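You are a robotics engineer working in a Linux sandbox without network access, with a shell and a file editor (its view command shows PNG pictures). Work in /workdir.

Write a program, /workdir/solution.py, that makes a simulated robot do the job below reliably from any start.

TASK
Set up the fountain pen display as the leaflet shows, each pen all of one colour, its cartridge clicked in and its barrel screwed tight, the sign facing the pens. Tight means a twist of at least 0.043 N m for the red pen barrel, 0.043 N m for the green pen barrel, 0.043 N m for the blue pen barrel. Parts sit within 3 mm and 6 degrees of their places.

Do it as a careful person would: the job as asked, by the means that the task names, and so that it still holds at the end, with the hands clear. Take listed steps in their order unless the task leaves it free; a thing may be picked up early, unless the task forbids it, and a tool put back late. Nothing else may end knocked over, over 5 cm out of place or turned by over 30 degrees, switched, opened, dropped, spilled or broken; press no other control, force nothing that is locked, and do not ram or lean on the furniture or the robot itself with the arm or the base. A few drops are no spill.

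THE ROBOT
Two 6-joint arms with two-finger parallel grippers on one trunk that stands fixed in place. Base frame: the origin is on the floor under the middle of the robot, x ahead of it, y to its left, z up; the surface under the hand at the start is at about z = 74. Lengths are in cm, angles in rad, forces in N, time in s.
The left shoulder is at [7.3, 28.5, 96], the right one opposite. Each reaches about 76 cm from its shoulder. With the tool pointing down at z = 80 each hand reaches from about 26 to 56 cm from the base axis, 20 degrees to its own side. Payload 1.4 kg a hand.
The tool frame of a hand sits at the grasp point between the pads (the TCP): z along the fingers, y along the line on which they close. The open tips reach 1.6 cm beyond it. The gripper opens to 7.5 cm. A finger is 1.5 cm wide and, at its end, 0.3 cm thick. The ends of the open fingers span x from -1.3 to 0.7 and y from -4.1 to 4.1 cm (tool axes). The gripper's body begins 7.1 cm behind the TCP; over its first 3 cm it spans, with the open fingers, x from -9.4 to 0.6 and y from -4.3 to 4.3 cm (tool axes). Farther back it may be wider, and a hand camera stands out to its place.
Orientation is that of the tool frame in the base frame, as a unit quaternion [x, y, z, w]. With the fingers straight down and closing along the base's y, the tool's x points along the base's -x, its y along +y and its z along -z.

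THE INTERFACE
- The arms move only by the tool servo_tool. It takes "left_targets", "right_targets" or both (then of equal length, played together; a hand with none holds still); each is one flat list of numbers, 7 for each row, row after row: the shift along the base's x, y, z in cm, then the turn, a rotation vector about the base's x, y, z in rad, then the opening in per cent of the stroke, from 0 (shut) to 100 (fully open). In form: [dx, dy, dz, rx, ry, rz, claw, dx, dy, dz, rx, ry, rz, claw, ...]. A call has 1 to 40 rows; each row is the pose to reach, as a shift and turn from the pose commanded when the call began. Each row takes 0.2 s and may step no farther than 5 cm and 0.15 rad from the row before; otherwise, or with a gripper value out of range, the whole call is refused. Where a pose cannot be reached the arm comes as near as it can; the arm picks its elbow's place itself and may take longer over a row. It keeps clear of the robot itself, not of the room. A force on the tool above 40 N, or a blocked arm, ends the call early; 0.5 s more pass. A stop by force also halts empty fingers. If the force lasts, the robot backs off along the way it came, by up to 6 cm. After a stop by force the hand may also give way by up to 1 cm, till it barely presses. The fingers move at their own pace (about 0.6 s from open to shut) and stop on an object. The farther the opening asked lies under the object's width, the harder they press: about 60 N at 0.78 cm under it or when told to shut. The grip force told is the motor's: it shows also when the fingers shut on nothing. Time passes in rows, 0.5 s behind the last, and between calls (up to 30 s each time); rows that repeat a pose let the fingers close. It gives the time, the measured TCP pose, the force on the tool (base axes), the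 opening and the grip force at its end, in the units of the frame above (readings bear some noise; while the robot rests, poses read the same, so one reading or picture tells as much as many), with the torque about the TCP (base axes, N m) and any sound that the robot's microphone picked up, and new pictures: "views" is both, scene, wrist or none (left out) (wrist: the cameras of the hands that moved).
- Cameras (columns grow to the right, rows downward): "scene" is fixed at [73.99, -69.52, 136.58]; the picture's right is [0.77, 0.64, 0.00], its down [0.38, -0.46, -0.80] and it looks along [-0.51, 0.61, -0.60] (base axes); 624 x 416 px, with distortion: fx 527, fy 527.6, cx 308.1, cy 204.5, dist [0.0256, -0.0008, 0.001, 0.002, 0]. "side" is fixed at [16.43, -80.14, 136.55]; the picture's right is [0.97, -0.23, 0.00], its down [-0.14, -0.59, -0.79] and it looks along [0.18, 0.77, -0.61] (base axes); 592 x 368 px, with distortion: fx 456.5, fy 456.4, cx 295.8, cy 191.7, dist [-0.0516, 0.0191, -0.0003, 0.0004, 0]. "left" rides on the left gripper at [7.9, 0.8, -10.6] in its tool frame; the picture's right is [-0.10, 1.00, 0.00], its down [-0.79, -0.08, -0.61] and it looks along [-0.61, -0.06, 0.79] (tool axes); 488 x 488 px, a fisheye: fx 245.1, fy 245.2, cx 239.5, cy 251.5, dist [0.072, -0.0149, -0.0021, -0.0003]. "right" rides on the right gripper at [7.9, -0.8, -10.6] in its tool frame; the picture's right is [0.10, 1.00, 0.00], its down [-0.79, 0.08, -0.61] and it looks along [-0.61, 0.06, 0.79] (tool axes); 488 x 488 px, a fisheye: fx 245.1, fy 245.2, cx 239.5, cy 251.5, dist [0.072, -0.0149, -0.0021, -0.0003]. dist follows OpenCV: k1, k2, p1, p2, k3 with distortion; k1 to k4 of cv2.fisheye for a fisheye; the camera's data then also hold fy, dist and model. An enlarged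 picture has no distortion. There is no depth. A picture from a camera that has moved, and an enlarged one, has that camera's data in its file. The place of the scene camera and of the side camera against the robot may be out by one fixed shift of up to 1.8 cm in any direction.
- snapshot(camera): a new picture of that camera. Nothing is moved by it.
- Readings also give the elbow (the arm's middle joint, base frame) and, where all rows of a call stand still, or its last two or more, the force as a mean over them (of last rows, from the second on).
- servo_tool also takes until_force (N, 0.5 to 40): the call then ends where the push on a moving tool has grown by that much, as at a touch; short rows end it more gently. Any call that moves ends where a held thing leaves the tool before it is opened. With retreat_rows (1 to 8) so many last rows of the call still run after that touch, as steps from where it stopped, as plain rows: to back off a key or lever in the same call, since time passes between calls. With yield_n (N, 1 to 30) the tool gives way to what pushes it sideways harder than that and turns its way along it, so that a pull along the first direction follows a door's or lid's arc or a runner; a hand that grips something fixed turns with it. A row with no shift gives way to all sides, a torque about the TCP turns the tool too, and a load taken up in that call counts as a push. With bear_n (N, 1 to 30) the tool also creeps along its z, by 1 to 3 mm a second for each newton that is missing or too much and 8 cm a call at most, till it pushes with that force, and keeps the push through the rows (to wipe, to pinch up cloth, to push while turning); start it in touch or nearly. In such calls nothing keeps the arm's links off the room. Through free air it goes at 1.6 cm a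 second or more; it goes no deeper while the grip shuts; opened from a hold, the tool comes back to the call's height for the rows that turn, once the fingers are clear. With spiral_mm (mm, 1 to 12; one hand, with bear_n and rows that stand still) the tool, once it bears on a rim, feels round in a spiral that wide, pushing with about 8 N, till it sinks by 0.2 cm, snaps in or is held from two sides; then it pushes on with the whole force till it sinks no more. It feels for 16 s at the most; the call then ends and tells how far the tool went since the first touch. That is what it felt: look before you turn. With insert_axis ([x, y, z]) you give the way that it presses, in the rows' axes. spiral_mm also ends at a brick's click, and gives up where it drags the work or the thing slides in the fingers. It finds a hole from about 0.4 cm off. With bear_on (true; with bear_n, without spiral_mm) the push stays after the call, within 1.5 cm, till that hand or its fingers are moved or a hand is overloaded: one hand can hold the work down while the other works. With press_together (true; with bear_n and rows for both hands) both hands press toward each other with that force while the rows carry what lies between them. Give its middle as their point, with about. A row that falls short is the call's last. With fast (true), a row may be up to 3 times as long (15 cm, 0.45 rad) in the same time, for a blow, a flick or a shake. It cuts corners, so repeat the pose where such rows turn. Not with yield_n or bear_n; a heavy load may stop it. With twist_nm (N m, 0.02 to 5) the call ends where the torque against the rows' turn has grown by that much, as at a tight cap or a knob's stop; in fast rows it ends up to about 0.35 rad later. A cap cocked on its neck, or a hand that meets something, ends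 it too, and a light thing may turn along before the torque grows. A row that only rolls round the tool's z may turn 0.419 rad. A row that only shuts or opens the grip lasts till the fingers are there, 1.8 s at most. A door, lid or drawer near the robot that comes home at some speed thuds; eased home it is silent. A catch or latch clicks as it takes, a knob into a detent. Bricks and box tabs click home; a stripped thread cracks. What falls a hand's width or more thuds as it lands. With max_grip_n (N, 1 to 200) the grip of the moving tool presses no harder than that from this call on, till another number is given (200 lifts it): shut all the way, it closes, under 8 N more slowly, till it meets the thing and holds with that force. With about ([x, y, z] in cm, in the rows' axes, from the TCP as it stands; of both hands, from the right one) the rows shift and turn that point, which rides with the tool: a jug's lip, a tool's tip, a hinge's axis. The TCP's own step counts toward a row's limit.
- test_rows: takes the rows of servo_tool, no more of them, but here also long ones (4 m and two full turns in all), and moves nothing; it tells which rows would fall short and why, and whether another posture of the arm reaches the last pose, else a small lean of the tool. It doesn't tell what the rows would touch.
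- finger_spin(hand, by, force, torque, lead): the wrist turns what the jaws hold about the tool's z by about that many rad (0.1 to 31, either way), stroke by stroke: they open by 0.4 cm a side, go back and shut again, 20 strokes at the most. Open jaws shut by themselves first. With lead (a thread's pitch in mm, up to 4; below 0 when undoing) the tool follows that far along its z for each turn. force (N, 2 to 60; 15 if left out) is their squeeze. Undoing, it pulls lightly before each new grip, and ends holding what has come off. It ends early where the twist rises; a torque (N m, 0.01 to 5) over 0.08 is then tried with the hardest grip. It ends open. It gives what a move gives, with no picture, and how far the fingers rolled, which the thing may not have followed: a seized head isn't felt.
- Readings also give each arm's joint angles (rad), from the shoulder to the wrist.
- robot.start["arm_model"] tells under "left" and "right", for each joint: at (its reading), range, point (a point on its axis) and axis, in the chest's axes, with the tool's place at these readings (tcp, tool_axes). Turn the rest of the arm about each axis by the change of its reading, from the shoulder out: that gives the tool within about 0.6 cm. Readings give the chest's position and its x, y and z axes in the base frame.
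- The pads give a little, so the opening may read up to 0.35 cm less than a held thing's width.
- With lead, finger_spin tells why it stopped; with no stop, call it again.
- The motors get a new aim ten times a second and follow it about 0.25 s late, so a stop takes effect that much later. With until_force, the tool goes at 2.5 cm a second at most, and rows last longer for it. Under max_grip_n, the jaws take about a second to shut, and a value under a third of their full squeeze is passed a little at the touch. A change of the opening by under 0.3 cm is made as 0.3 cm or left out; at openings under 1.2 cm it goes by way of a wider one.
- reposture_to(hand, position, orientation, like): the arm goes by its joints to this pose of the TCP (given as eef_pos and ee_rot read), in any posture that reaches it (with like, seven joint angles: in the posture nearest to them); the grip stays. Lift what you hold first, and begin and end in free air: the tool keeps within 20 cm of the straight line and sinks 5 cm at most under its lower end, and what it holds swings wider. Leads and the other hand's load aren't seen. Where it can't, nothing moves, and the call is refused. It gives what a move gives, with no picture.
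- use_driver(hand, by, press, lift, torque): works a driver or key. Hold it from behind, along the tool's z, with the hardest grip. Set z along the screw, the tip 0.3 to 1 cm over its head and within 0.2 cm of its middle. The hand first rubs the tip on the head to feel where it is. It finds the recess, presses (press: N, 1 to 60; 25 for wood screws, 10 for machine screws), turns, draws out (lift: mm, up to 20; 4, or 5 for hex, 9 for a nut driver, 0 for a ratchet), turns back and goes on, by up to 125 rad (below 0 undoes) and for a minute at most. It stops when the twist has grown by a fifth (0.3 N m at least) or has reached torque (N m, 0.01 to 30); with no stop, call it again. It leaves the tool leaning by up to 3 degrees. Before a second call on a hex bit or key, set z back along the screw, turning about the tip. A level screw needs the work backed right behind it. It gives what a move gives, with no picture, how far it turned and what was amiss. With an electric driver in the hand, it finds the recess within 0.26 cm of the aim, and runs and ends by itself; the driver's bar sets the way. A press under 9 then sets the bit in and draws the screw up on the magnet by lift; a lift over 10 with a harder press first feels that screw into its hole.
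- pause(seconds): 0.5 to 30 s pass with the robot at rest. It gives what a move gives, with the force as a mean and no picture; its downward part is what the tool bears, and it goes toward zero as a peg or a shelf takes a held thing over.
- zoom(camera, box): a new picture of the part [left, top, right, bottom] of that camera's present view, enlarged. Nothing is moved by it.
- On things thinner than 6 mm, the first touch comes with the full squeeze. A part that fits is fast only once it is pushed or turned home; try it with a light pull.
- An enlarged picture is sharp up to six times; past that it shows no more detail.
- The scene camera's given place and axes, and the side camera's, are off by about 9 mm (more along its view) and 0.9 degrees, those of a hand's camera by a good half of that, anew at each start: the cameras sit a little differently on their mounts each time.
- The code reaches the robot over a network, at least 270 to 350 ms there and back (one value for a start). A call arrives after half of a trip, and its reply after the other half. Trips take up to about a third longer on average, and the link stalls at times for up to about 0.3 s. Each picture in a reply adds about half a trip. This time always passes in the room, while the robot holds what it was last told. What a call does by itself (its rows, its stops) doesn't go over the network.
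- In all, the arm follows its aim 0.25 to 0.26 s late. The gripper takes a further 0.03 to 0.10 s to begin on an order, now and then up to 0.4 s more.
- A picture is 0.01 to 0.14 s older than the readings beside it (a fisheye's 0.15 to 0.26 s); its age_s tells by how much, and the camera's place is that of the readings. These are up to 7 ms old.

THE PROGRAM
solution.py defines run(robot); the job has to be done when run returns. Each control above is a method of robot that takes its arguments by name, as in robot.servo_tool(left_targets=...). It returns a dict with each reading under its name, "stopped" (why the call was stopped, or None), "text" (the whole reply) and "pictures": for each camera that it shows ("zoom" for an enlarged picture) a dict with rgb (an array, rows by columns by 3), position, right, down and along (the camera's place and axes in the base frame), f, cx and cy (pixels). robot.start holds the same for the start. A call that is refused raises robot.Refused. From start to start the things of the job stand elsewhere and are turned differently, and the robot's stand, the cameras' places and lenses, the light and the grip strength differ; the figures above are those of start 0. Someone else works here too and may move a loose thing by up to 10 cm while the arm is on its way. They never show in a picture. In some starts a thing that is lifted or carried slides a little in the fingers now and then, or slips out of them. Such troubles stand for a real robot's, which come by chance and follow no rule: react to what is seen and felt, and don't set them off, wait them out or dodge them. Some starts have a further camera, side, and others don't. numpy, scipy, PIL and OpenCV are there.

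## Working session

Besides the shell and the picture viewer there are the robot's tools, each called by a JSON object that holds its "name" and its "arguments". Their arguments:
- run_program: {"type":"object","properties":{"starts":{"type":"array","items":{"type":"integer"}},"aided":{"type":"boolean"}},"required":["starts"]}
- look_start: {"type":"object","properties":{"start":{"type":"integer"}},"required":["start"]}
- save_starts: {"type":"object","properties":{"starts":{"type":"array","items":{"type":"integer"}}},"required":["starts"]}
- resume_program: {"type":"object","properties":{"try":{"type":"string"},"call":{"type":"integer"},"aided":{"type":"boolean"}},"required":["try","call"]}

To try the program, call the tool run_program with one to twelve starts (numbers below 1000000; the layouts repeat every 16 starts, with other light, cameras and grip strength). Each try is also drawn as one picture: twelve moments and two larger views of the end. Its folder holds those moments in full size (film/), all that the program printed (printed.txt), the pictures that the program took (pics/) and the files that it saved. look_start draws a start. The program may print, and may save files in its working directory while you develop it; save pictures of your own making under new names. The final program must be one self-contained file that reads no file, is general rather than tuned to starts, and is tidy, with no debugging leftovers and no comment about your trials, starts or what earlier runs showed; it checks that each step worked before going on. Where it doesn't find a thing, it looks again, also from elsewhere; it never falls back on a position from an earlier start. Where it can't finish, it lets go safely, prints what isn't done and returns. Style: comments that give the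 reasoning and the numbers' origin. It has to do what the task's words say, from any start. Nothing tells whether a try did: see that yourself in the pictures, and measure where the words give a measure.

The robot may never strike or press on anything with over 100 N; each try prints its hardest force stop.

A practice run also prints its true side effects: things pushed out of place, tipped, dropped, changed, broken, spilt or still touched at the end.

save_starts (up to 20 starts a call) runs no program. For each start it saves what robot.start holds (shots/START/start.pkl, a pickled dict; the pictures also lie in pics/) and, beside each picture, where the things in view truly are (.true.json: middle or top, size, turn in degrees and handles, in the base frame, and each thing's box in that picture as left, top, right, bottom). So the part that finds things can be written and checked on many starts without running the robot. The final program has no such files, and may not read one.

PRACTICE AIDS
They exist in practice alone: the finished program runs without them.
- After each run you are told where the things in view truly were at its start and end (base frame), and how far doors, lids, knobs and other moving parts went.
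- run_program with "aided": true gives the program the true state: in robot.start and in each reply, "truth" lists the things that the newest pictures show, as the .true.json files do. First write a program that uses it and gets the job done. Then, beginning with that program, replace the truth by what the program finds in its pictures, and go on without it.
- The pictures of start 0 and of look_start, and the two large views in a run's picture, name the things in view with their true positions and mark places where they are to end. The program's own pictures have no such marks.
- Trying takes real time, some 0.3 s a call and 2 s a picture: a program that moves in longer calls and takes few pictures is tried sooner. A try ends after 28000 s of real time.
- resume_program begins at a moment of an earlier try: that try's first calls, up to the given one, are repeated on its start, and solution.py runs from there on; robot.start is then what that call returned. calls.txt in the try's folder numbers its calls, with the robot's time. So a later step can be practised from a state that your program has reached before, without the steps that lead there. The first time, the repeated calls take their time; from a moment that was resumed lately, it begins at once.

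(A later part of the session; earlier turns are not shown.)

```bash
cd /workdir && cat src/70_plan.py src/75_look.py
```

```text
# ----------------------------------------------------------------------------------------------
# Planning: which poses are free, and how to get from one to another.
# ----------------------------------------------------------------------------------------------

TABLE_TOP = [(HERE, (5, -90, 60), (110, 90, TABLE))]
# The robot's deck, post and shoulders, as large as its own guard takes them to be.
TRUNK = [(HERE, (-20, -45, 77), (16.8, 45, 87)), (HERE, (-6, -5, 87), (5, 5, 150)),
         (HERE, (0, 23, 87), (13, 37, 100)), (HERE, (0, -37, 87), (13, -23, 100))]
UPPER_ARM = len(LIMBS[1])
ALL_LIMBS = sum(map(len, LIMBS.values()))


def ball_gaps(a, a_radii, b, b_radii):
    """The least gap between two sets of balls, or between stacks of such sets."""
    a, b = (np.asarray(p - (40, 0, 90), np.float32) for p in (a, b))
    square = (a * a).sum(-1)[..., :, None] + (b * b).sum(-1)[..., None, :] - 2 * a @ np.swapaxes(b, -1, -2)
    return (np.sqrt(np.maximum(square, 0)) - np.float32(a_radii[:, None] + b_radii)).min(axis=(-1, -2))


def load_balls(thing, T):
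    """Balls that fill a thing held at T in the tool frame."""
    balls = np.vstack([fill(low, high, max(1.3, np.subtract(high, low).min() / 2.1)) for _, low, high in thing.boxes])
    return np.c_[apply(T, balls[:, :3]), balls[:, 3]]


class Planner:
    def __init__(self, world):
        self.world, self.random, self.unexplored = world, np.random.default_rng(0), []
        self.tried = []  # (arm, tool pose): after a trouble, other poses are preferred to these

    def obstacles(self, ignore=(), table=TABLE_TOP):
        things = self.world.known([*ignore, *(arm.held for arm in self.world.arms)])
        return Boxes(table + TRUNK + self.unexplored + [box for thing in things for box in thing.placed_boxes()])

    def load(self, arm):
        return None if arm.held is None else load_balls(arm.held, arm.held.node.value)

    def clearance(self, arm, angles, gap, boxes, load=None, alone=False):
        """How far the arm stays from the boxes, from itself and from the other arm, for each posture."""
        centres, radii = arm.balls(angles, gap, load)
        room = (boxes.distance(centres[:, :-UPPER_ARM]) - radii[:-UPPER_ARM]).min(axis=1)
        # The camera and what the hand holds can swing against the arm's own long links.
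        own = ball_gaps(centres[:, :-ALL_LIMBS - 7], radii[:-ALL_LIMBS - 7], centres[:, -UPPER_ARM - 2:], radii[-UPPER_ARM - 2:])
        own = np.minimum(own, ball_gaps(centres[:, -ALL_LIMBS - 5:-ALL_LIMBS - 4], radii[-ALL_LIMBS - 5:-ALL_LIMBS - 4],
                                        centres[:, -ALL_LIMBS + 2:], radii[-ALL_LIMBS + 2:]))
        room = np.minimum(room, own + 1.0)
        if not alone:
            other = self.world.other(arm)
            room = np.minimum(room, ball_gaps(centres, radii, *other.balls(other.angles(), other.gap, self.load(other))))
        return room

    def rate(self, arm, poses, gap, lift, touched, load=None):
        """A cost for working at each tool pose, coming down on it from `lift` above; infinite where
        the arm cannot. It is meant to come close to the table and to the things in `touched`."""
        stations = [arm.solve(shift(z=height) @ poses) for height in np.linspace(0, lift, 2 + int(lift / 3))]
        room = np.minimum(stations[0][1], np.min([room for _, room in stations[1:]], axis=0) + 0.02)
        cost, ok = np.full(len(poses), np.inf), room > 0.02
        if ok.any():
            centres, radii = arm.balls(stations[0][0][ok], gap)
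            close = Boxes(TABLE_TOP + [box for thing in touched[1:] for box in thing.placed_boxes()])
            ok[ok] = (close.distance(centres) - radii).min(axis=1) > 0
        if ok.any():
            boxes = self.obstacles(touched, [])
            clear = np.min([self.clearance(arm, angles[ok], gap, boxes, load, True) for angles, _ in stations], axis=0)
            cost[ok] = np.where(clear > 0, np.maximum(0.2 - room[ok], 0) * 8 + np.maximum(1 - clear, 0) ** 2 * 2, np.inf)
        for T in [T for used, T in self.tried if used is arm]:
            unlike = np.square((poses - T)[:, :3] / (0.5, 0.5, 0.5, 4)).sum(axis=(1, 2))
            cost += 1.2 * np.exp(-unlike)
        return cost

    def picks(self, arm, part):
        """The ways to pick a part up, as (cost, grip, opening to come with), best first."""
        grips, found = part.pick_grips(), {}
        touched = [part] + ([] if part.parent is None else [part.parent])
        # Where a wall is near, the fingers come with less to spare, at the risk of brushing the part.
        for (spare, risk), span in itertools.product(((1.5, 0), (0.9, 0.6), (0.5, 1.6)), {grip.span for grip in grips}):
            some = [grip for grip in grips if grip.span == span and found.get(grip, (np.inf,))[0] > grip.cost + risk + 0.3]
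            if some:
                poses = np.array([self.open_pose(part, grip, span + spare) for grip in some])
                for grip, cost in zip(some, self.rate(arm, poses, span + spare, 5, touched)):
                    if cost + grip.cost + risk < found.get(grip, (np.inf,))[0]:
                        found[grip] = (cost + grip.cost + risk, grip, span + spare)
        return sorted(found.values(), key=lambda pick: pick[0])

    @staticmethod
    def open_pose(part, grip, opening):
        """The tool's pose for a grip while the fingers are still open: one may rest on the table."""
        T = part.grip_frame() @ grip.entry
        return shift(z=max(0, TABLE + 0.05 + lowest_tip(T, opening, -EZ))) @ T

    def bases(self, part):
        """The part, and what it stands on and in once it is in place."""
        inside = [self.world.cartridges[part.colour]] if isinstance(part, Barrel) else []
        return [part, part.base, self.world.stand] + inside

    def placings(self, arm, part):
        """For each kind of grip with which the arm can set a part in place, the cost of that."""
        best = {}
        for width in {grip.width for grip in part.grips}:
            grips = [grip for grip in part.grips if grip.width == width]
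            poses = part.seats()[0] @ np.array([grip.T for grip in grips])
            for grip, cost in zip(grips, self.rate(arm, poses, width + 1, part.clear + 2.5, self.bases(part))):
                if cost + grip.cost < best.get(grip.kind, np.inf):
                    best[grip.kind] = cost + grip.cost
        return best

    def best_seat(self, arm, part):
        """Which of its like seats the held part can best be set in, or None."""
        poses = part.seats() @ inv(part.node.value)
        cost = self.rate(arm, poses, arm.gap + 1, part.clear + 2.5, self.bases(part), self.load(arm))
        cost += 0.3 * np.square(arm.solve(poses)[0][:, 4:] * (2, 1)).sum(axis=1)
        return int(cost.argmin()) if np.isfinite(cost.min()) else None

    def arc(self, barrel, axis):
        """The widest arc through which a hand can turn a barrel about an upright axis, or None:
        (arm, grip, heading to start from, heading to end at)."""
        arcs = []
        for arm, grip in itertools.product(self.world.arms, barrel.turning_grips):
            away = apply(inv(axis), arm.chain.base[:3, 3])
            headings = math.atan2(-away[1], -away[0]) + np.arange(-150, 151, 5) * DEG
            costs = self.rate(arm, axis @ spin(2, headings) @ grip.T, grip.width + 1.4, 5, self.bases(barrel))
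            for first, count in itertools.product(range(len(costs)), range(4, 31)):
                some = costs[first:first + count + 1]
                if len(some) > count:
                    arcs.append((30 / count + some.max() + 0.5 * grip.cost, arm, grip, headings[first + count], headings[first]))
        cost, *best = min(arcs, key=lambda arc: arc[0])
        return best if np.isfinite(cost) else None

    def meetings(self, held, gap, part, placings):
        """The grips, with their costs, by which a part held at `held` in one hand can be taken by
        the other, and then set in place."""
        own, found = hand_balls(gap + 0.8), []
        for grip in part.grips:
            beside = held @ grip.T
            # The robot's own guard keeps hands apart that point nearly the same way.
            if grip.kind in placings and (beside[2, 2] < math.cos(80 * DEG) or norm(beside[:3, 3]) > 8):
                balls = hand_balls(grip.width + 1.2)
                way = np.array([beside @ shift(z=-back) for back in (0, 2, 5)])
                clear = ball_gaps(apply(way, balls[:, :3]), balls[:, 3], own[:, :3], own[:, 3]).min()
                if clear > 0.2:
                    found.append((placings[grip.kind] + 2 * max(1.2 - clear, 0) + max(beside[2, 2] + 0.1, 0), grip))
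        return sorted(found, key=lambda meeting: meeting[0])

    def fetching(self, part):
        """The best way to pick a part up so that it can be set in place, by this hand or after
        passing it to the other: (arm, part, grip, opening), or None."""
        plans, placings = [], {arm: self.placings(arm, part) for arm in self.world.arms}
        for arm in self.world.arms:
            picks = self.picks(arm, part)
            plans += [(cost + placings[arm][grip.kind] - grip.cost / 2, arm, part, grip, opening)
                      for cost, grip, opening in picks if grip.kind in placings[arm]]
            for cost, grip, opening in picks:
                if cost + 2 > min([plan[0] for plan in plans], default=np.inf):
                    break
                meetings = self.meetings(inv(grip.T), grip.width, part, placings[self.world.other(arm)])
                if meetings:
                    plans.append((cost + 2 + meetings[0][0], arm, part, grip, opening))
        return min(plans, key=lambda plan: plan[0])[1:] if plans else None

    def free_place(self, arm, part):
        """A tool pose at which the held part rests on bare table, as nearly as the hand lets it."""
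        x, y, yaw, roll, lean = grid((30, 36, 42, 48), arm.chain.base[1, 3] + np.arange(-32, 17, 6), np.arange(8) * math.pi / 4,
                                     np.arange(8) * math.pi / 4, np.array([0, 15, 30, 50, 90]) * DEG)
        poses = spin(2, yaw) @ spin(1, -lean) @ pose(part.resting(0, 0, 0)[:3, :3]) @ spin(2, roll)
        corners = apply(poses, np.vstack([box_corners(low, high) for _, low, high in part.boxes]))
        poses[:, :3, 3] = np.c_[x, y, np.full(len(x), TABLE)] - np.c_[corners.mean(axis=1)[:, :2], corners[..., 2].min(axis=1)]
        tools = poses @ inv(part.node.value)
        around = self.obstacles(table=[]).distance(np.c_[x, y, np.full(len(x), TABLE + 1)])
        cost = 3 * lean + np.maximum(10 - around, 0) + 0.02 * np.abs(y - arm.chain.base[1, 3])
        for some in np.array_split(np.argsort(cost), 16):
            total = cost[some] + self.rate(arm, tools[some], arm.gap + 1.4, 4, [part])
            if np.isfinite(total.min()):
                return tools[some[total.argmin()]]
        raise Trouble(f"no place to put the {part.name} down")

    def handovers(self, giver, held, gap, meetings):
        """Where the hands can meet: yields the giver's angles and the taker's grip, best first."""
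        if not meetings:
            return
        taker, meetings = self.world.other(giver), meetings[:60]
        beside = np.array([held @ grip.T for _, grip in meetings])
        x, y, z, heading, tilt, roll = grid((30, 37, 44), (-10, 0, 10), (82, 88, 94), np.arange(-90, 91, 22.5) * DEG,
                                            np.arange(-15, 91, 15) * DEG, np.arange(-90, 91, 30) * DEG)
        poses = placed(aimed(heading + np.arctan2(y - giver.chain.base[1, 3], x - 6), tilt) @ spin(2, roll), np.c_[x, y, z])
        angles, room = giver.solve(poses)
        poses, angles, room = (v[room > 0.12] for v in (poses, angles, room))
        boxes, options = self.obstacles(), []
        # Should the part fall, it is to fall only a little way, and on bare table.
        below = self.obstacles(table=[]).distance(poses[:, :3, 3] * (1, 1, 0) + (0, 0, TABLE + 1))
        given = np.maximum(0.3 - room, 0) * 4 + 0.05 * (poses[:, 2, 3] - 82) + 0.08 * np.maximum(6 - below, 0)
        for k, (cost, _) in enumerate(meetings):
            room = np.minimum(taker.solve(poses @ beside[k])[1], taker.solve(poses @ beside[k] @ shift(z=-6))[1])
            total = np.where(room > 0.1, cost + given + np.maximum(0.3 - room, 0) * 4, np.inf)
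            options += [(total[n], n, k) for n in np.argsort(total)[:150] if np.isfinite(total[n])]
        options.sort()
        for first in range(0, len(options), 60):
            _, n, k = (np.array(v) for v in zip(*options[first:first + 60]))
            back = giver.solve(poses[n] @ shift(z=-4))[0]
            ok = np.minimum(*(self.clearance(giver, q, gap + 1.5, boxes, None, True) for q in (angles[n], back))) > 1.5
            mine, radii = giver.balls(angles[n], gap)
            for distance in (0, 6):
                q = taker.solve(poses[n] @ beside[k] @ shift(z=-distance))[0]
                theirs = taker.balls(q, 3.0)[0]
                ok &= self.clearance(taker, q, 3.0, boxes, None, True) > 1.5
                ok &= ball_gaps(mine[:, -ALL_LIMBS:], radii[-ALL_LIMBS:], theirs, radii) > 2.5
                ok &= ball_gaps(theirs[:, -ALL_LIMBS:], radii[-ALL_LIMBS:], mine, radii) > 2.5
            for a, b in zip(n[ok], k[ok]):
                yield angles[a], meetings[b][1]

    def route(self, arm, goal):
        """Postures between which the joints can sweep freely, ending at the goal."""
        boxes, load, start = self.obstacles(), self.load(arm), arm.angles()
        gap = max(arm.gap, arm.opening)
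        ends = self.clearance(arm, np.array([start, goal]), gap, boxes, load)
        tips = arm.chain.fk(np.array([start, goal]))
        stops = [start, goal]
        for T, way in itertools.product(tips, ((0, 0, 4), (0, 0, 9))):
            for back in (0, 4, 9):
                angles, room = arm.solve(shift(*way) @ T @ shift(z=-back))
                stops += [angles] if room > 0 else []
        for margin, extra in ((2.0, 25), (1.2, 90), (0.5, 200)):
            spots = self.random.uniform((24, -45, 86), (52, 45, 106), (8 * extra, 3))
            angles, room = arm.solve(placed(aimed(*self.random.uniform((-2.6, -0.2), (2.6, 0.9), (8 * extra, 2)).T), spots))
            nodes = np.vstack([stops, angles[room > 0.05][:extra]])
            nodes = np.vstack([nodes[:2], nodes[2:][self.clearance(arm, nodes[2:], gap, boxes, load) > margin]])

            def free(a, b):
                path = np.linspace(a, b, 3 + int(np.abs(b - a) @ (50, 40, 35, 25, 20, 10) / 1.6))
                # Close to its ends a route need be no freer than they are.
                away = np.linalg.norm(arm.chain.fk(path)[:, None, :3, 3] - tips[:, :3, 3], axis=2)
                need = np.minimum(margin, (ends - 0.1 + 0.15 * away).min(axis=1))
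                return bool(np.all(self.clearance(arm, path, gap, boxes, load) >= need))

            length = np.abs(nodes[:, None] - nodes) @ (3, 2, 2, 1, 1, 0.6) + 0.3
            checked = set()
            for _ in range(4 * extra):
                before = dijkstra(length, indices=1, return_predecessors=True)[1]
                if before[0] < 0:
                    break
                way = [0]
                while way[-1] != 1:
                    way.append(before[way[-1]])
                for a, b in zip(way, way[1:]):
                    if (a, b) not in checked and not free(nodes[a], nodes[b]):
                        length[a, b] = length[b, a] = np.inf
                        break
                    checked.add((a, b))
                else:
                    return nodes[way]
        raise Trouble(f"no free way for the {arm.name} arm")

    def viewpoint(self, arm, point, ignore=(), distance=22, unlike=(), lowest=0, steep=False, bent=False):
        """Angles from which the hand's camera sees a point, or None.

        The view should be near, steep, and from another side than the directions in `unlike`.
        With `bent` the elbow is well bent, so that the joints' errors are easy to tell apart.
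        """
        heading, tilt, far, slant = grid(np.arange(-170, 171, 20) * DEG, np.arange(-15, 61, 15) * DEG,
                                         distance * np.array([1, 1.3, 1.7, 2.2]), (-0.35, 0.05))
        R = aimed(heading, tilt)
        # The point is to lie ahead of the fingertips in the picture, where no part of the hand is.
        ray = unit(np.c_[slant, np.zeros(len(slant)), np.ones(len(slant))])
        poses = placed(R, point - np.einsum("nij,nj->ni", R[:, :3, :3], arm.mount.value[:3, 3] + far[:, None] * ray))
        angles, room = arm.solve(poses)
        sight = np.einsum("nij,nj->ni", R[:, :3, :3], ray)
        cost = far / distance + slant + 3 * np.maximum(0.3 - room, 0) + 0.12 * np.abs(angles - arm.angles()).sum(axis=1)
        cost += 6 * (sight[:, 2] + 1) if steep else 2 * np.maximum(sight[:, 2] + 0.8, 0)
        cost += 20 * bent * np.maximum(0.95 - angles[:, 2] - arm.chain.bend, 0)
        for direction in unlike:
            cost += 6 * np.maximum(sight @ direction - 0.7, 0)
        boxes = self.obstacles()
        hiding = Boxes(TRUNK + [box for thing in self.world.known(ignore) for box in thing.placed_boxes()])
        order = [k for k in np.argsort(cost) if room[k] > 0.03 and poses[k, 2, 3] > lowest and sight[k, 2] < -0.35][:120]
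        if order:
            for k, clear in zip(order, self.clearance(arm, angles[order], arm.gap, boxes, self.load(arm))):
                if clear > 2 and not hiding.hide(point[None], point - far[k] * sight[k], 0.2)[0]:
                    return angles[k]
        return None


# ----------------------------------------------------------------------------------------------
# Getting about and finding things.
# ----------------------------------------------------------------------------------------------


class Lookout:
    def __init__(self, robot):
        self.world = World(robot)
        self.planner, self.colours_known = Planner(self.world), False

    def way(self, arm, angles):
        stops = self.planner.route(arm, angles)
        return np.vstack([arm.sweep(a, b) for a, b in zip(stops, stops[1:])])

    def travel(self, arm, angles):
        arm.follow(self.way(arm, angles))

    def park(self, arm):
        """Out to its own side, where it hides little and is out of the other arm's way."""
        side = np.sign(arm.chain.base[1, 3])
        angles = arm.solve(placed(aimed(0.9 * side, 0), (23, 50 * side, 99)))[0]
        if np.abs(angles - arm.angles()).max() > 0.15:
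            self.travel(arm, angles)

    def nearest_arms(self, point):
        return sorted(self.world.arms, key=lambda arm: norm(arm.chain.base[:3, 3] - point))

    def go_and_see(self, arm, point, **options):
        """Point the hand's camera at a place. False if the arm cannot."""
        self.park(self.world.other(arm))
        angles = self.planner.viewpoint(arm, point, **options)
        if angles is not None:
            self.travel(arm, angles)
        return angles is not None

    def look(self, eye, things, points=None, margin=1.0):
        """Take an enlarged picture and learn from it. Tells for each thing whether it was seen."""
        world = self.world
        view = world.picture(eye, things[-1].corners() if points is None else points, margin)
        if eye in world.arms:
            world.see_fingers(eye, view)
        for block in (world.stand, world.nib_holder, world.barrel_holder):
            if block.known and block not in things:
                world.observe(eye, view, block, 0.8, widen=False)
        return [world.observe(eye, view, thing) for thing in things]

    def spot(self, eye, view, thing):
        """Search a whole picture for a thing, and make sure of it in an enlarged one."""
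        for x, y, yaw, _ in self.world.candidates(eye, view, thing, 2):
            T = thing.resting(x, y, yaw)
            corners = np.vstack([apply(T @ local, box_corners(low, high)) for local, low, high in thing.boxes])
            if self.world.locate(eye, self.world.picture(eye, corners, 3.0), thing):
                return True
        return False

    def find(self, things):
        """Find things anywhere on the table: from the fixed cameras, then with the hands'.
        What is not found is left unknown."""
        world, missing = self.world, list(things)
        last = [thing.middle() for thing in things if thing.known]
        for thing in things:
            thing.known = False

        def search(eye):
            view = world.picture(eye)
            for thing in list(missing):
                if self.spot(eye, view, thing):
                    missing.remove(thing)
                    self.furnish(thing)
            return not missing

        for arm in world.arms:
            self.park(arm)
        if any(search(eye) for eye in world.fixed):
            return
        # What they cannot see lies behind something, so the hands look down from all over.
        places = [(x, y, TABLE) for x in (58, 36) for y in (24, 42, 6, -12, -30, -45)]
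        places.sort(key=lambda place: min([norm(place - point) for point in last], default=0))
        for place in map(np.array, places):
            arm = self.nearest_arms(place)[0]
            if self.go_and_see(arm, place, distance=24, lowest=90, steep=True) and search(arm):
                return

    def furnish(self, holder):
        """What stands in a holder is known as soon as the holder is."""
        world = self.world
        if holder is world.nib_holder and not world.sign.known:
            world.put(world.sign, holder, holder.SIGN, variances(0.05, 0.05, 0.03, 0.03, 0.005, 0.005))
        if holder is world.barrel_holder and not world.barrels["red"].known:
            self.set_out(world.barrels, COLOURS)
            self.set_out(world.cartridges, COLOURS)

    def set_out(self, parts, order):
        holder = self.world.barrel_holder
        for colour, x in zip(order, holder.PLACES):
            part = parts[colour]
            self.world.put(part, holder, shift(x, *part.in_holder), variances(0.03, 0.03, 0.02, 0.012, 0.012, 0.1))

    def read_colours(self, eye):
        """Which colour stands where in the barrel holder. False if the picture leaves a doubt."""
        world, holder = self.world, self.world.barrel_holder
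        view = world.picture(eye, np.vstack([holder.corners(), holder.middle() + 9 * EZ]))
        if not world.observe(eye, view, holder):
            return False
        for parts in (world.barrels, world.cartridges):
            rod, votes = parts["red"], []
            for x in holder.PLACES:
                points = np.add((x, *rod.in_holder), np.outer(np.linspace(0.35, 0.7, 8) * rod.length, EZ))
                shades = view.shades(view.pixels(apply(inv(eye.camera()) @ holder.pose(), points)), world.table_colour[eye])
                votes.append({colour: int(np.sum(shades == SHADES.index(colour))) for colour in COLOURS})
            tally = sorted((sum(vote[colour] for vote, colour in zip(votes, order)), order)
                           for order in itertools.permutations(COLOURS))
            if tally[-1][0] < tally[-2][0] + 5:
                return False
            self.set_out(parts, tally[-1][1])
        return True

    def recognise(self, eye, view, block):
        """Learn from a known block how a camera stands, however far out that is."""
        world = self.world
        if world.observe(eye, view, block, 0.85, widen=False):
            return True
        fit = world.search(eye, view, block, 0.8)
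        if fit is None:
            return False
        if world.surprise(eye, block, fit) > 6 and eye in world.arms:
            if block is world.stand and self.follow_stand():
                return self.recognise(eye, view, block)
            eye.unsettle(0.7)
        if world.surprise(eye, block, fit) > 6:
            return False
        world.learn(eye, block, fit)
        return True

    def follow_stand(self):
        """The stand is loose. If a fixed camera misses it, it is found anew; tells whether it had moved."""
        world, before = self.world, self.world.stand.pose()
        for eye in world.fixed:
            if world.observe(eye, world.picture(eye, world.stand.corners(), 3), world.stand, 0.7):
                break
            if self.spot(eye, world.picture(eye), world.stand):
                break
        return norm(gap_between(before, world.stand.pose()) * (1, 1, 1, 0, 0, 10)) > 1

    def calibrate(self, arm):
        """The joints read some degrees wrong. Views of the blocks from four sides tell by how much."""
        world, sides = self.world, []
        holders = sorted((world.nib_holder, world.barrel_holder), key=lambda h: norm(h.middle() - arm.chain.base[:3, 3]))
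        for turn in range(8):
            target = holders[0] if turn in (1, 2, 5) else world.stand
            if not self.go_and_see(arm, target.middle(), ignore=[target], distance=26 + 2 * turn % 6, unlike=sides,
                                   lowest=93, bent=len(sides) < 3):
                continue
            view = world.picture(arm)
            world.see_fingers(arm, view)
            if self.recognise(arm, view, target):
                for block in (world.stand, *holders):
                    if block is not target:
                        world.observe(arm, view, block, 0.85, widen=False)
                self.look(arm, [target])
                if target is world.barrel_holder and not self.colours_known:
                    self.colours_known = self.read_colours(arm)
                sides.append(unit(target.middle() - arm.camera()[:3, 3]))
            if len(sides) == 4:
                return
        if not sides:
            raise Trouble(f"the {arm.name} hand's camera does not find the stand")

    def survey(self):
        world = self.world
        for arm in world.arms:
            world.see_fingers(arm, arm.lens)
        # Till all is found, the hands keep above the tallest part and short of the leaflet.
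        self.planner.unexplored = [(HERE, (60, -70, TABLE), (90, 70, 101)), (HERE, (14, -70, TABLE), (90, 70, 85))]
        blocks = [world.stand, world.barrel_holder, world.nib_holder]
        self.find(blocks + [world.leaflet])
        for block in blocks:
            if not block.known:
                raise Trouble(f"cannot find the {block.name}")
        if world.leaflet.known:
            del self.planner.unexplored[0]
        for eye in world.fixed:
            self.recognise(eye, world.picture(eye, world.stand.corners(), 5), world.stand)
        self.colours_known = any(self.read_colours(eye) for eye in world.fixed)
        for arm in world.arms:
            self.calibrate(arm)
        for arm in self.nearest_arms(world.barrel_holder.middle()) * 2:
            if not self.colours_known and self.go_and_see(arm, world.barrel_holder.middle(), ignore=world.things):
                self.colours_known = self.read_colours(arm)
        if not self.colours_known:
            raise Trouble("cannot tell the colours in the barrel holder")
        self.find([world.bottle, *world.nibs.values()])
        self.planner.unexplored.pop()
```

{"name": "run_program", "arguments": {"starts": [48,20,21,24,25,26]}}

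```text
start 48: the program ran to its end; ended at 711 s after 341 calls; force stops 0; side effects: none; picture: runs/027_start48/film.png
truly, at the start (base frame, cm): wooden pen stand middle [44.3, -6.9, 76.0], turned 69.0 degrees; red nib unit middle [27.9, 26.2, 74.7], turned 131.0 degrees; green nib unit middle [21.9, -2.6, 74.7], turned -111.0 degrees; blue nib unit middle [50.8, 26.6, 74.7], turned -18.0 degrees; header sign middle [43.5, 25.0, 80.6], turned -101.0 degrees; square ink bottle middle [30.3, -7.1, 76.8], turned -156.0 degrees; red ink cartridge middle [29.9, -40.4, 76.9], turned -88.0 degrees; red pen barrel middle [35.7, -35.0, 80.2], turned -88.0 degrees; green ink cartridge middle [29.6, -30.0, 76.9], turned -88.0 degrees; green pen barrel middle [35.6, -29.8, 80.2], turned -88.0 degrees; blue ink cartridge middle [29.7, -35.2, 76.9], turned -88.0 degrees; blue pen barrel middle [35.9, -40.2, 80.2], turned -88.0 degrees; barrel holder middle [32.7, -35.1, 75.8], turned -88.0 degrees; nib holder middle [39.9, 25.7, 75.9], turned -101.0 degrees; fountain pen leaflet middle [68.9, -10.6, 87.3], turned -87.0 degrees
truly, at the end (base frame, cm): wooden pen stand middle [44.3, -6.9, 76.0], turned 69.0 degrees; red nib unit middle [27.9, 26.2, 74.7], turned 131.0 degrees; green nib unit middle [21.9, -2.6, 74.7], turned -111.0 degrees; blue nib unit middle [47.0, -5.4, 77.8], turned -56.0 degrees; header sign middle [43.5, 25.0, 80.6], turned -101.0 degrees; square ink bottle middle [30.3, -7.1, 76.8], turned -156.0 degrees; red ink cartridge middle [29.8, -40.4, 76.9], turned -89.0 degrees; red pen barrel middle [35.7, -35.0, 80.2], turned -89.0 degrees; green ink cartridge middle [29.6, -30.0, 76.9], turned -89.0 degrees; green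 pen barrel middle [35.6, -29.8, 80.2], turned -89.0 degrees; blue ink cartridge middle [47.0, -5.4, 81.7], turned 108.0 degrees; blue pen barrel middle [47.0, -5.4, 84.0], turned 18.0 degrees; fountain pen leaflet middle [68.9, -10.6, 87.3], turned -87.0 degrees; barrel holder middle [32.7, -35.1, 75.8], turned -89.0 degrees; nib holder middle [39.9, 25.7, 75.9], turned -101.0 degrees
done 3
calls 341 pics 146 t 709 cpu 29

start 20: the program ran to its end; ended at 803 s after 369 calls; force stops 0; side effects: none; picture: runs/027_start20/film.png
truly, at the start (base frame, cm): wooden pen stand middle [53.5, -2.1, 76.0], turned 103.0 degrees; red nib unit middle [46.0, 15.9, 74.7], turned 162.0 degrees; green nib unit middle [40.2, -1.4, 74.7], turned 71.0 degrees; blue nib unit middle [59.0, 22.6, 74.7], turned 149.0 degrees; header sign middle [45.4, 27.5, 80.6], turned -93.0 degrees; square ink bottle middle [59.1, -20.0, 76.8], turned -41.0 degrees; red ink cartridge middle [41.4, -31.2, 76.9], turned -97.0 degrees; red pen barrel middle [48.0, -26.8, 80.2], turned -97.0 degrees; green ink cartridge middle [42.7, -20.9, 76.9], turned -97.0 degrees; green pen barrel middle [48.7, -21.6, 80.2], turned -97.0 degrees; blue ink cartridge middle [42.1, -26.0, 76.9], turned -97.0 degrees; blue pen barrel middle [47.4, -32.0, 80.2], turned -97.0 degrees; nib holder middle [41.7, 27.7, 75.9], turned -93.0 degrees; barrel holder middle [45.0, -26.4, 75.8], turned -97.0 degrees
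truly, at the end (base frame, cm): wooden pen stand middle [53.5, -2.1, 76.0], turned 103.0 degrees; red nib unit middle [46.0, 15.9, 74.7], turned 162.0 degrees; green nib unit middle [40.2, -1.4, 74.7], turned 71.0 degrees; blue nib unit middle [54.9, 0.7, 77.8], turned -141.0 degrees; header sign middle [45.4, 27.5, 80.6], turned -93.0 degrees; square ink bottle middle [59.1, -20.0, 76.8], turned -41.0 degrees; red ink cartridge middle [41.4, -31.2, 76.9], turned -97.0 degrees; red pen barrel middle [48.0, -26.8, 80.2], turned -97.0 degrees; green ink cartridge middle [42.7, -20.9, 76.9], turned -97.0 degrees; green pen barrel middle [48.6, -21.6, 80.2], turned -97.0 degrees; blue ink cartridge middle [54.9, 0.7, 81.7], turned -8.0 degrees; blue pen barrel middle [54.9, 0.7, 84.0], turned 25.0 degrees; fountain pen leaflet middle [77.6, 9.2, 87.3], turned -99.0 degrees; barrel holder middle [45.0, -26.4, 75.8], turned -97.0 degrees; nib holder middle [41.7, 27.7, 75.9], turned -93.0 degrees
Trouble with the blue nib unit: the right hand shut to 0.55 cm on the blue nib unit.
Trouble with the blue nib unit: the right hand shut to 0.55 cm on the blue nib unit.
done 3
calls 369 pics 146 t 800 cpu 32

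start 21: the program ran to its end; ended at 611 s after 329 calls; force stops 0; side effects: none; picture: runs/027_start21/film.png
truly, at the start (base frame, cm): wooden pen stand middle [50.9, -1.2, 76.0], turned -99.0 degrees; red nib unit middle [44.5, 19.3, 74.7], turned 95.0 degrees; green nib unit middle [32.0, 27.4, 74.7], turned -146.0 degrees; blue nib unit middle [38.1, 12.9, 74.7], turned 129.0 degrees; header sign middle [48.5, 30.0, 80.6], turned -85.0 degrees; square ink bottle middle [31.1, -20.7, 76.8], turned 110.0 degrees; red ink cartridge middle [43.0, -35.7, 76.9], turned -98.0 degrees; red pen barrel middle [49.7, -31.5, 80.2], turned -98.0 degrees; green ink cartridge middle [44.5, -25.4, 76.9], turned -98.0 degrees; green pen barrel middle [50.4, -26.3, 80.2], turned -98.0 degrees; blue ink cartridge middle [43.7, -30.6, 76.9], turned -98.0 degrees; blue pen barrel middle [48.9, -36.6, 80.2], turned -98.0 degrees; barrel holder middle [46.7, -31.0, 75.8], turned -98.0 degrees; nib holder middle [44.8, 29.6, 75.9], turned -85.0 degrees
truly, at the end (base frame, cm): wooden pen stand middle [50.9, -1.2, 76.0], turned -99.0 degrees; red nib unit middle [44.5, 19.3, 74.7], turned 95.0 degrees; green nib unit middle [49.5, 2.4, 77.8], turned -99.0 degrees; blue nib unit middle [38.1, 12.9, 74.7], turned 129.0 degrees; header sign middle [48.5, 30.0, 80.6], turned -85.0 degrees; square ink bottle middle [31.1, -20.7, 76.8], turned 110.0 degrees; red ink cartridge middle [42.9, -35.7, 76.9], turned -98.0 degrees; red pen barrel middle [49.6, -31.5, 80.2], turned -98.0 degrees; green ink cartridge middle [44.5, -25.4, 76.9], turned -98.0 degrees; green pen barrel middle [50.4, -26.3, 80.2], turned -100.0 degrees; blue ink cartridge middle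 [43.7, -30.6, 76.9], turned -98.0 degrees; blue pen barrel middle [48.9, -36.6, 80.2], turned -98.0 degrees; barrel holder middle [46.7, -31.0, 75.8], turned -98.0 degrees; nib holder middle [44.8, 29.6, 75.9], turned -85.0 degrees
Trouble with the green cartridge: the green cartridge is not where it was.
Trouble with the green cartridge: cannot find the green cartridge.
Trouble with the green cartridge: cannot find the green cartridge.
Trouble with the green cartridge: the right hand shut to 0.00 cm on the green cartridge.
Trouble with the green cartridge: cannot find the green cartridge.
Trouble with the green cartridge: cannot find the green cartridge.
done 1
calls 329 pics 191 t 610 cpu 44

start 24: the program ran to its end; ended at 698 s after 320 calls; force stops 0; side effects: none; picture: runs/027_start24/film.png
truly, at the start (base frame, cm): wooden pen stand middle [55.7, -0.2, 76.0], turned -96.0 degrees; red nib unit middle [63.5, 25.5, 74.7], turned 3.0 degrees; green nib unit middle [35.8, 14.6, 74.7], turned 95.0 degrees; blue nib unit middle [44.3, 11.7, 74.7], turned 93.0 degrees; header sign middle [50.5, 32.4, 80.6], turned -61.0 degrees; square ink bottle middle [42.8, -0.5, 76.8], turned 24.0 degrees; red ink cartridge middle [35.3, -28.3, 76.9], turned -106.0 degrees; red pen barrel middle [42.5, -25.0, 80.2], turned -106.0 degrees; green ink cartridge middle [38.2, -18.3, 76.9], turned -106.0 degrees; green pen barrel middle [44.0, -20.0, 80.2], turned -106.0 degrees; blue ink cartridge middle [36.7, -23.3, 76.9], turned -106.0 degrees; blue pen barrel middle [41.0, -30.0, 80.2], turned -106.0 degrees; barrel holder middle [39.6, -24.2, 75.8], turned -106.0 degrees; nib holder middle [47.3, 30.6, 75.9], turned -61.0 degrees
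truly, at the end (base frame, cm): wooden pen stand middle [55.7, -0.2, 76.0], turned -96.0 degrees; red nib unit middle [63.5, 25.5, 74.7], turned 3.0 degrees; green nib unit middle [35.8, 14.6, 74.7], turned 95.0 degrees; blue nib unit middle [53.4, -2.4, 77.8], turned -40.0 degrees; header sign middle [50.5, 32.4, 80.6], turned -61.0 degrees; square ink bottle middle [42.8, -0.5, 76.8], turned 24.0 degrees; red ink cartridge middle [35.3, -28.3, 76.9], turned -106.0 degrees; red pen barrel middle [42.5, -25.0, 80.2], turned -106.0 degrees; green ink cartridge middle [38.2, -18.3, 76.9], turned -106.0 degrees; green pen barrel middle [44.0, -20.0, 80.2], turned -106.0 degrees; blue pen barrel middle [53.4, -2.4, 84.0], turned 20.0 degrees; fountain pen leaflet middle [81.3, -5.6, 87.3], turned -102.0 degrees; barrel holder middle [39.6, -24.2, 75.8], turned -106.0 degrees; nib holder middle [47.3, 30.6, 75.9], turned -61.0 degrees
done 3
calls 320 pics 126 t 696 cpu 25

start 25: the program ran to its end; ended at 550 s after 267 calls; force stops 0; side effects: none; picture: runs/027_start25/film.png
truly, at the start (base frame, cm): wooden pen stand middle [45.4, -8.0, 76.0], turned -27.0 degrees; red nib unit middle [26.3, -5.6, 74.7], turned 48.0 degrees; green nib unit middle [62.3, 27.2, 74.7], turned 99.0 degrees; blue nib unit middle [35.5, 20.0, 74.7], turned 8.0 degrees; header sign middle [55.0, 24.3, 80.6], turned -91.0 degrees; square ink bottle middle [32.1, -25.8, 76.8], turned -20.0 degrees; red ink cartridge middle [44.2, -39.2, 76.9], turned -106.0 degrees; red pen barrel middle [51.4, -35.8, 80.2], turned -106.0 degrees; green ink cartridge middle [47.0, -29.2, 76.9], turned -106.0 degrees; green pen barrel middle [52.8, -30.8, 80.2], turned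 -106.0 degrees; blue ink cartridge middle [45.6, -34.2, 76.9], turned -106.0 degrees; blue pen barrel middle [50.0, -40.8, 80.2], turned -106.0 degrees; barrel holder middle [48.5, -35.0, 75.8], turned -106.0 degrees; nib holder middle [51.3, 24.4, 75.9], turned -91.0 degrees
truly, at the end (base frame, cm): wooden pen stand middle [45.4, -8.0, 76.0], turned -27.0 degrees; red nib unit middle [26.3, -5.6, 74.7], turned 48.0 degrees; green nib unit middle [62.3, 27.2, 74.7], turned 99.0 degrees; blue nib unit middle [46.6, -10.9, 77.8], turned 28.0 degrees; header sign middle [55.0, 24.3, 80.6], turned -91.0 degrees; square ink bottle middle [32.1, -25.8, 76.8], turned -20.0 degrees; red ink cartridge middle [44.2, -39.2, 76.9], turned -106.0 degrees; red pen barrel middle [51.4, -35.8, 80.2], turned -106.0 degrees; green ink cartridge middle [47.0, -29.2, 76.9], turned -106.0 degrees; green pen barrel middle [52.8, -30.8, 80.2], turned -106.0 degrees; blue ink cartridge middle [46.6, -10.9, 81.7], turned -77.0 degrees; blue pen barrel middle [46.6, -10.9, 84.0], turned 27.0 degrees; barrel holder middle [48.5, -35.0, 75.8], turned -106.0 degrees; fountain pen leaflet middle [74.1, -2.6, 87.3], turned -86.0 degrees; nib holder middle [51.3, 24.4, 75.9], turned -91.0 degrees
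done 3
calls 267 pics 102 t 548 cpu 20

start 26: the program ran to its end; ended at 562 s after 298 calls; force stops 1, the hardest at 68 N; side effects: none; picture: runs/027_start26/film.png
truly, at the start (base frame, cm): wooden pen stand middle [50.2, 14.0, 76.0], turned 92.0 degrees; red nib unit middle [58.3, 24.0, 74.7], turned 177.0 degrees; green nib unit middle [37.8, 11.9, 74.7], turned -105.0 degrees; blue nib unit middle [42.5, 20.3, 74.7], turned -172.0 degrees; header sign middle [48.5, 40.6, 80.6], turned -66.0 degrees; square ink bottle middle [68.3, -22.9, 76.8], turned -130.0 degrees; red ink cartridge middle [41.8, -21.4, 76.9], turned -109.0 degrees; red pen barrel middle [49.1, -18.4, 80.2], turned -109.0 degrees; green ink cartridge middle [45.1, -11.6, 76.9], turned -109.0 degrees; green pen barrel middle [50.8, -13.5, 80.2], turned -109.0 degrees; blue ink cartridge middle [43.4, -16.5, 76.9], turned -109.0 degrees; blue pen barrel middle [47.5, -23.4, 80.2], turned -109.0 degrees; nib holder middle [45.2, 39.1, 75.9], turned -66.0 degrees; barrel holder middle [46.3, -17.5, 75.8], turned -109.0 degrees
truly, at the end (base frame, cm): wooden pen stand middle [50.2, 14.0, 76.0], turned 92.0 degrees; red nib unit middle [52.5, 4.9, 77.8], turned -88.0 degrees; green nib unit middle [37.8, 11.9, 74.7], turned -105.0 degrees; blue nib unit middle [42.5, 20.3, 74.7], turned -172.0 degrees; header sign middle [48.5, 40.6, 80.6], turned -66.0 degrees; square ink bottle middle [68.3, -22.9, 76.8], turned -130.0 degrees; red ink cartridge middle [52.5, 4.9, 81.8], turned -117.0 degrees; red pen barrel middle [49.1, -18.4, 80.2], turned -109.0 degrees; green ink cartridge middle [45.1, -11.6, 76.9], turned -109.0 degrees; green pen barrel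 middle [50.8, -13.5, 80.2], turned -109.0 degrees; blue ink cartridge middle [43.4, -16.5, 76.9], turned -109.0 degrees; blue pen barrel middle [47.4, -23.4, 80.2], turned -109.0 degrees; fountain pen leaflet middle [77.3, 6.8, 87.3], turned -108.0 degrees; barrel holder middle [46.3, -17.5, 75.8], turned -109.0 degrees; nib holder middle [45.2, 39.1, 75.9], turned -66.0 degrees
Trouble with the red cartridge: the right arm cannot reach along its way.
Trouble with the red cartridge: the hands find no place to pass the red cartridge.
Trouble with the red cartridge: the hands find no place to pass the red cartridge.
Trouble with the red cartridge: the hands find no place to pass the red cartridge.
Trouble with the red cartridge: the left arm did not get there: stopped in row 2 (left hand): the force on the tool passed its limit at 68 N (the readings are from after the stop); the commanded pose is now the measured one.
Trouble with the red cartridge: the red cartridge is not where it was.
done 1
calls 298 pics 165 t 560 cpu 37
```

```bash
cd /workdir && for s in 48 20 24 25; do echo == $s; grep -E "TW|OFF|height|TROUBLE|!!" runs/027_start$s/log.txt | cut -c1-150 | sed -e 's/stopped in row/row/' ; done
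```

```text
== 48
 108  193       height -0.56 [ 0.01 -0.02  0.68]
 115  202      OFF blue nib unit aside 0.02 height -0.02 lean 0.1
 151  262       height -0.05 [ 0.08 -0.15  0.85]
 156  273       height -0.06 [ 0.05 -0.13  0.84]
 161  283       height -0.80 [-0.04  0.07  0.1 ]
 166  291      !! servo_tool None heard: snap
 172  298      OFF blue cartridge aside 0.01 height -0.02 lean 0.4
 207  354       height -0.01 [0.04 0.15 0.59]
 212  364       height -0.01 [0.01 0.08 0.59]
 217  374       height -0.01 [0.03 0.07 0.59]
 222  385       height 0.00 [-0.02  0.02  0.6 ]
 227  396       height 0.04 [0.01 0.05 0.64]
 232  406       height -0.60 [-0.06 -0.06  0.  ]
 239  416      OFF blue barrel aside 0.01 height -0.01 lean 0.5
 252  457     TW by 125 of 125 turned 125 0.01 0.06 [0.01, 0.04, -0.01] gap 1.52 None
 259  480     TW by 125 of 125 turned 249 0.03 0.04 [-0.02, 0.03, 0.06] gap 1.52 None
 266  504     TW by 124 of 125 turned 374 0.01 0.01 [0.01, 0.01, 0.02] gap 1.48 None
 273  528     TW by 124 of 125 turned 498 -0.02 0.01 [0.0, 0.0, 0.01] gap 1.48 None
 280  552     TW by 125 of 125 turned 623 -0.01 -0.03 [0.0, 0.04, 0.01] gap 1.48 None
 287  577     TW by 125 of 125 turned 748 -0.06 0.05 [0.01, 0.0, 0.04] gap 1.48 None
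 294  601     TW by 125 of 125 turned 872 -0.03 0.03 [0.02, -0.02, 0.02] gap 1.48 None
 301  624     TW by 125 of 125 turned 997 -0.03 0.02 [0.04, 0.06, 0.01] gap 1.52 None
 305  640     !! servo_tool row 20 (left hand): the torque grew by the amount asked; the commanded pose is now the measured one 
 308  646     TW by 89 of 125 turned 1086 0.01 0.02 [0.02, -0.03, 0.04] gap 1.52 row 20 (left hand): the torque grew by the amount asked; t
 312  656     !! servo_tool row 6 (left hand): the torque grew by the amount asked; the commanded pose is now the measured one 
 315  662     TW by 14 of 125 turned 1099 -0.03 0.01 [0.04, 0.06, 0.07] gap 1.48 row 6 (left hand): the torque grew by the amount asked; th
 319  671     !! servo_tool row 5 (left hand): the torque grew by the amount asked; the commanded pose is now the measured one 
 322  676     TW by 13 of 125 turned 1112 0.0 0.0 [0.03, 0.04, 0.05] gap 1.52 row 5 (left hand): the torque grew by the amount asked; the c
 326  684     !! servo_tool row 4 (left hand): the torque grew by the amount asked; the commanded pose is now the measured one 
 329  689     TW by 7 of 125 turned 1119 -0.01 0.02 [0.03, 0.06, 0.06] gap 1.52 row 4 (left hand): the torque grew by the amount asked; the
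 333  699     !! servo_tool row 9 (left hand): the torque grew by the amount asked; the commanded pose is now the measured one 
 336  705     TW by 24 of 125 turned 1143 -0.01 0.01 [0.04, 0.02, 0.01] gap 1.48 row 9 (left hand): the torque grew by the amount asked; th
 341  709     OFF blue barrel aside 0.02 height -0.29 lean 0.3
== 20
  67  141   TROUBLE the right hand shut to 0.55 cm on the blue nib unit
  87  185   TROUBLE the right hand shut to 0.55 cm on the blue nib unit
 165  328       height -0.97 [-0.03 -0.02  0.27]
 172  337      OFF blue nib unit aside 0.01 height 0.00 lean 0.4
 206  387       height -0.78 [-0.03 -0.    0.12]
 212  398      !! servo_tool None heard: snap
 218  404      OFF blue cartridge aside 0.01 height 0.01 lean 0.4
 248  460       height 0.00 [-0.04  0.24  0.6 ]
 253  471       height -0.60 [-0.01 -0.02  0.  ]
 260  481      OFF blue barrel aside 0.04 height 0.01 lean 1.2
 273  524     TW by 110 of 110 turned 110 -0.02 0.07 [0.05, 0.03, 0.02] gap 1.5 None
 280  547     TW by 110 of 110 turned 220 0.0 0.06 [0.02, 0.02, 0.05] gap 1.5 None
 287  570     TW by 110 of 110 turned 329 0.03 0.1 [0.08, 0.01, 0.02] gap 1.52 None
 294  593     TW by 110 of 110 turned 439 -0.02 0.05 [0.02, 0.05, 0.05] gap 1.5 None
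 301  616     TW by 110 of 110 turned 549 -0.01 0.05 [0.03, 0.03, 0.0] gap 1.52 None
 308  639     TW by 110 of 110 turned 659 -0.02 0.04 [0.05, 0.03, 0.02] gap 1.5 None
 315  663     TW by 110 of 110 turned 768 0.0 0.03 [0.05, 0.05, 0.04] gap 1.5 None
 322  686     TW by 110 of 110 turned 878 -0.02 0.03 [0.01, 0.0, 0.01] gap 1.52 None
 329  709     TW by 110 of 110 turned 988 0.0 -0.01 [0.09, 0.03, 0.06] gap 1.5 None
 333  727     !! servo_tool row 23 (left hand): the torque grew by the amount asked; the commanded pose is now the measured one 
 336  733     TW by 102 of 110 turned 1090 -0.02 0.02 [0.03, 0.03, 0.04] gap 1.5 row 23 (left hand): the torque grew by the amount asked; t
 340  746     !! servo_tool row 8 (left hand): the torque grew by the amount asked; the commanded pose is now the measured one 
 343  751     TW by 21 of 110 turned 1110 -0.04 0.01 [0.07, 0.05, 0.05] gap 1.5 row 8 (left hand): the torque grew by the amount asked; the
 347  761     !! servo_tool row 6 (left hand): the torque grew by the amount asked; the commanded pose is now the measured one 
 350  767     TW by 16 of 110 turned 1126 -0.04 0.07 [0.08, 0.07, 0.04] gap 1.5 row 6 (left hand): the torque grew by the amount asked; the
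 354  775     !! servo_tool row 4 (left hand): the torque grew by the amount asked; the commanded pose is now the measured one 
 357  780     TW by 7 of 110 turned 1134 -0.02 0.03 [0.06, 0.03, 0.01] gap 1.52 row 4 (left hand): the torque grew by the amount asked; the
 361  790     !! servo_tool row 7 (left hand): the torque grew by the amount asked; the commanded pose is now the measured one 
 364  795     TW by 16 of 110 turned 1150 0.01 0.0 [0.0, 0.04, 0.04] gap 1.5 row 7 (left hand): the torque grew by the amount asked; the co
 369  800     OFF blue barrel aside 0.03 height -0.29 lean 1.1
== 24
 101  192       height -1.06 [-0.03 -0.    0.18]
 108  201      OFF blue nib unit aside 0.01 height -0.01 lean 0.2
 142  253       height -0.77 [-0.07 -0.05  0.13]
 146  260      !! servo_tool None heard: snap
 152  266      OFF blue cartridge aside 0.01 height -0.00 lean 0.2
 187  322       height 0.00 [0.09 0.28 0.6 ]
 192  333       height 0.00 [0.04 0.16 0.6 ]
 197  344       height -0.73 [-0.04  0.14 -0.13]
 204  354      OFF blue barrel aside 0.00 height 0.00 lean 0.3
 217  395     TW by 110 of 110 turned 110 0.0 0.03 [0.04, -0.01, 0.06] gap 1.52 None
 224  419     TW by 110 of 110 turned 220 -0.01 0.09 [0.02, 0.06, 0.04] gap 1.52 None
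 231  442     TW by 110 of 110 turned 330 -0.01 0.09 [0.03, 0.05, 0.03] gap 1.52 None
 238  465     TW by 110 of 110 turned 440 0.0 0.05 [0.04, 0.04, 0.03] gap 1.52 None
 245  489     TW by 110 of 110 turned 549 0.02 0.04 [0.05, 0.03, 0.02] gap 1.48 None
 252  514     TW by 110 of 110 turned 659 0.0 0.03 [0.02, 0.04, 0.0] gap 1.52 None
 259  539     TW by 110 of 110 turned 769 0.01 0.02 [0.03, 0.02, 0.03] gap 1.48 None
 266  562     TW by 110 of 110 turned 879 -0.02 0.04 [0.06, 0.01, 0.04] gap 1.52 None
 273  586     TW by 110 of 110 turned 988 0.03 0.03 [0.04, 0.04, 0.0] gap 1.52 None
 280  611     TW by 109 of 110 turned 1098 -0.01 0.07 [0.09, 0.1, 0.09] gap 1.48 None
 284  624     !! servo_tool row 8 (left hand): the torque grew by the amount asked; the commanded pose is now the measured one 
 287  630     TW by 24 of 110 turned 1122 -0.01 0.02 [0.03, 0.02, 0.04] gap 1.48 row 8 (left hand): the torque grew by the amount asked; th
 291  640     !! servo_tool row 8 (left hand): the torque grew by the amount asked; the commanded pose is now the measured one 
 294  646     TW by 23 of 110 turned 1145 -0.01 0.03 [0.04, 0.06, 0.08] gap 1.48 row 8 (left hand): the torque grew by the amount asked; th
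 298  655     !! servo_tool row 8 (left hand): the torque grew by the amount asked; the commanded pose is now the measured one 
 301  661     TW by 22 of 110 turned 1167 0.01 0.05 [0.0, 0.01, 0.01] gap 1.48 row 8 (left hand): the torque grew by the amount asked; the 
 305  671     !! servo_tool row 7 (left hand): the torque grew by the amount asked; the commanded pose is now the measured one 
 308  676     TW by 22 of 110 turned 1189 -0.01 0.04 [0.03, 0.01, 0.03] gap 1.48 row 7 (left hand): the torque grew by the amount asked; th
 312  686     !! servo_tool row 7 (left hand): the torque grew by the amount asked; the commanded pose is now the measured one 
 315  692     TW by 21 of 110 turned 1210 -0.05 0.06 [0.05, 0.03, 0.04] gap 1.48 row 7 (left hand): the torque grew by the amount asked; th
 320  696     OFF blue barrel aside 0.02 height -0.30 lean 0.4
== 25
  88  158       height -0.97 [-0.03 -0.03  0.27]
  95  166      OFF blue nib unit aside 0.01 height 0.01 lean 0.2
 119  198       height -0.74 [-0.06 -0.03  0.16]
 126  208      !! servo_tool None heard: snap
 132  214      OFF blue cartridge aside 0.12 height -0.00 lean 1.9
 161  263       height -0.02 [0.01 0.07 0.58]
 166  273       height -0.62 [-0.08 -0.1  -0.02]
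 173  283      OFF blue barrel aside 0.01 height -0.17 lean 0.4
 185  314     TW by 150 of 150 turned 150 0.03 0.01 [0.01, -0.01, 0.01] gap 1.51 None
 192  341     TW by 150 of 150 turned 300 -0.01 0.02 [0.0, 0.03, 0.0] gap 1.51 None
 199  366     TW by 150 of 150 turned 449 0.01 0.03 [0.02, -0.02, 0.03] gap 1.51 None
 206  392     TW by 150 of 150 turned 599 0.01 0.0 [0.01, 0.02, 0.02] gap 1.51 None
 213  417     TW by 150 of 150 turned 749 0.0 0.0 [0.05, 0.01, 0.04] gap 1.48 None
 220  442     TW by 150 of 150 turned 898 -0.01 0.03 [0.04, 0.05, -0.02] gap 1.48 None
 227  467     TW by 150 of 150 turned 1048 0.02 0.02 [0.01, 0.02, 0.01] gap 1.48 None
 231  484     !! servo_tool row 15 (right hand): the torque grew by the amount asked; the commanded pose is now the measured one 
 234  489     TW by 57 of 150 turned 1105 0.0 0.03 [0.03, 0.01, -0.03] gap 1.48 row 15 (right hand): the torque grew by the amount asked; t
 238  499     !! servo_tool row 4 (right hand): the torque grew by the amount asked; the commanded pose is now the measured one 
 241  504     TW by 7 of 150 turned 1112 0.02 0.02 [0.01, 0.03, 0.05] gap 1.51 row 4 (right hand): the torque grew by the amount asked; the
 245  513     !! servo_tool row 9 (right hand): the torque grew by the amount asked; the commanded pose is now the measured one 
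 248  518     TW by 22 of 150 turned 1135 -0.03 0.0 [0.01, 0.03, 0.01] gap 1.51 row 9 (right hand): the torque grew by the amount asked; th
 252  526     !! servo_tool row 3 (right hand): the torque grew by the amount asked; the commanded pose is now the measured one 
 255  531     TW by 5 of 150 turned 1139 -0.02 0.01 [0.06, 0.04, 0.04] gap 1.51 row 3 (right hand): the torque grew by the amount asked; th
 259  538     !! servo_tool row 3 (right hand): the torque grew by the amount asked; the commanded pose is now the measured one 
 262  544     TW by 4 of 150 turned 1144 -0.02 0.03 [0.04, 0.06, 0.0] gap 1.51 row 3 (right hand): the torque grew by the amount asked; the
 267  548     OFF blue barrel aside 0.03 height -0.26 lean 1.2
```

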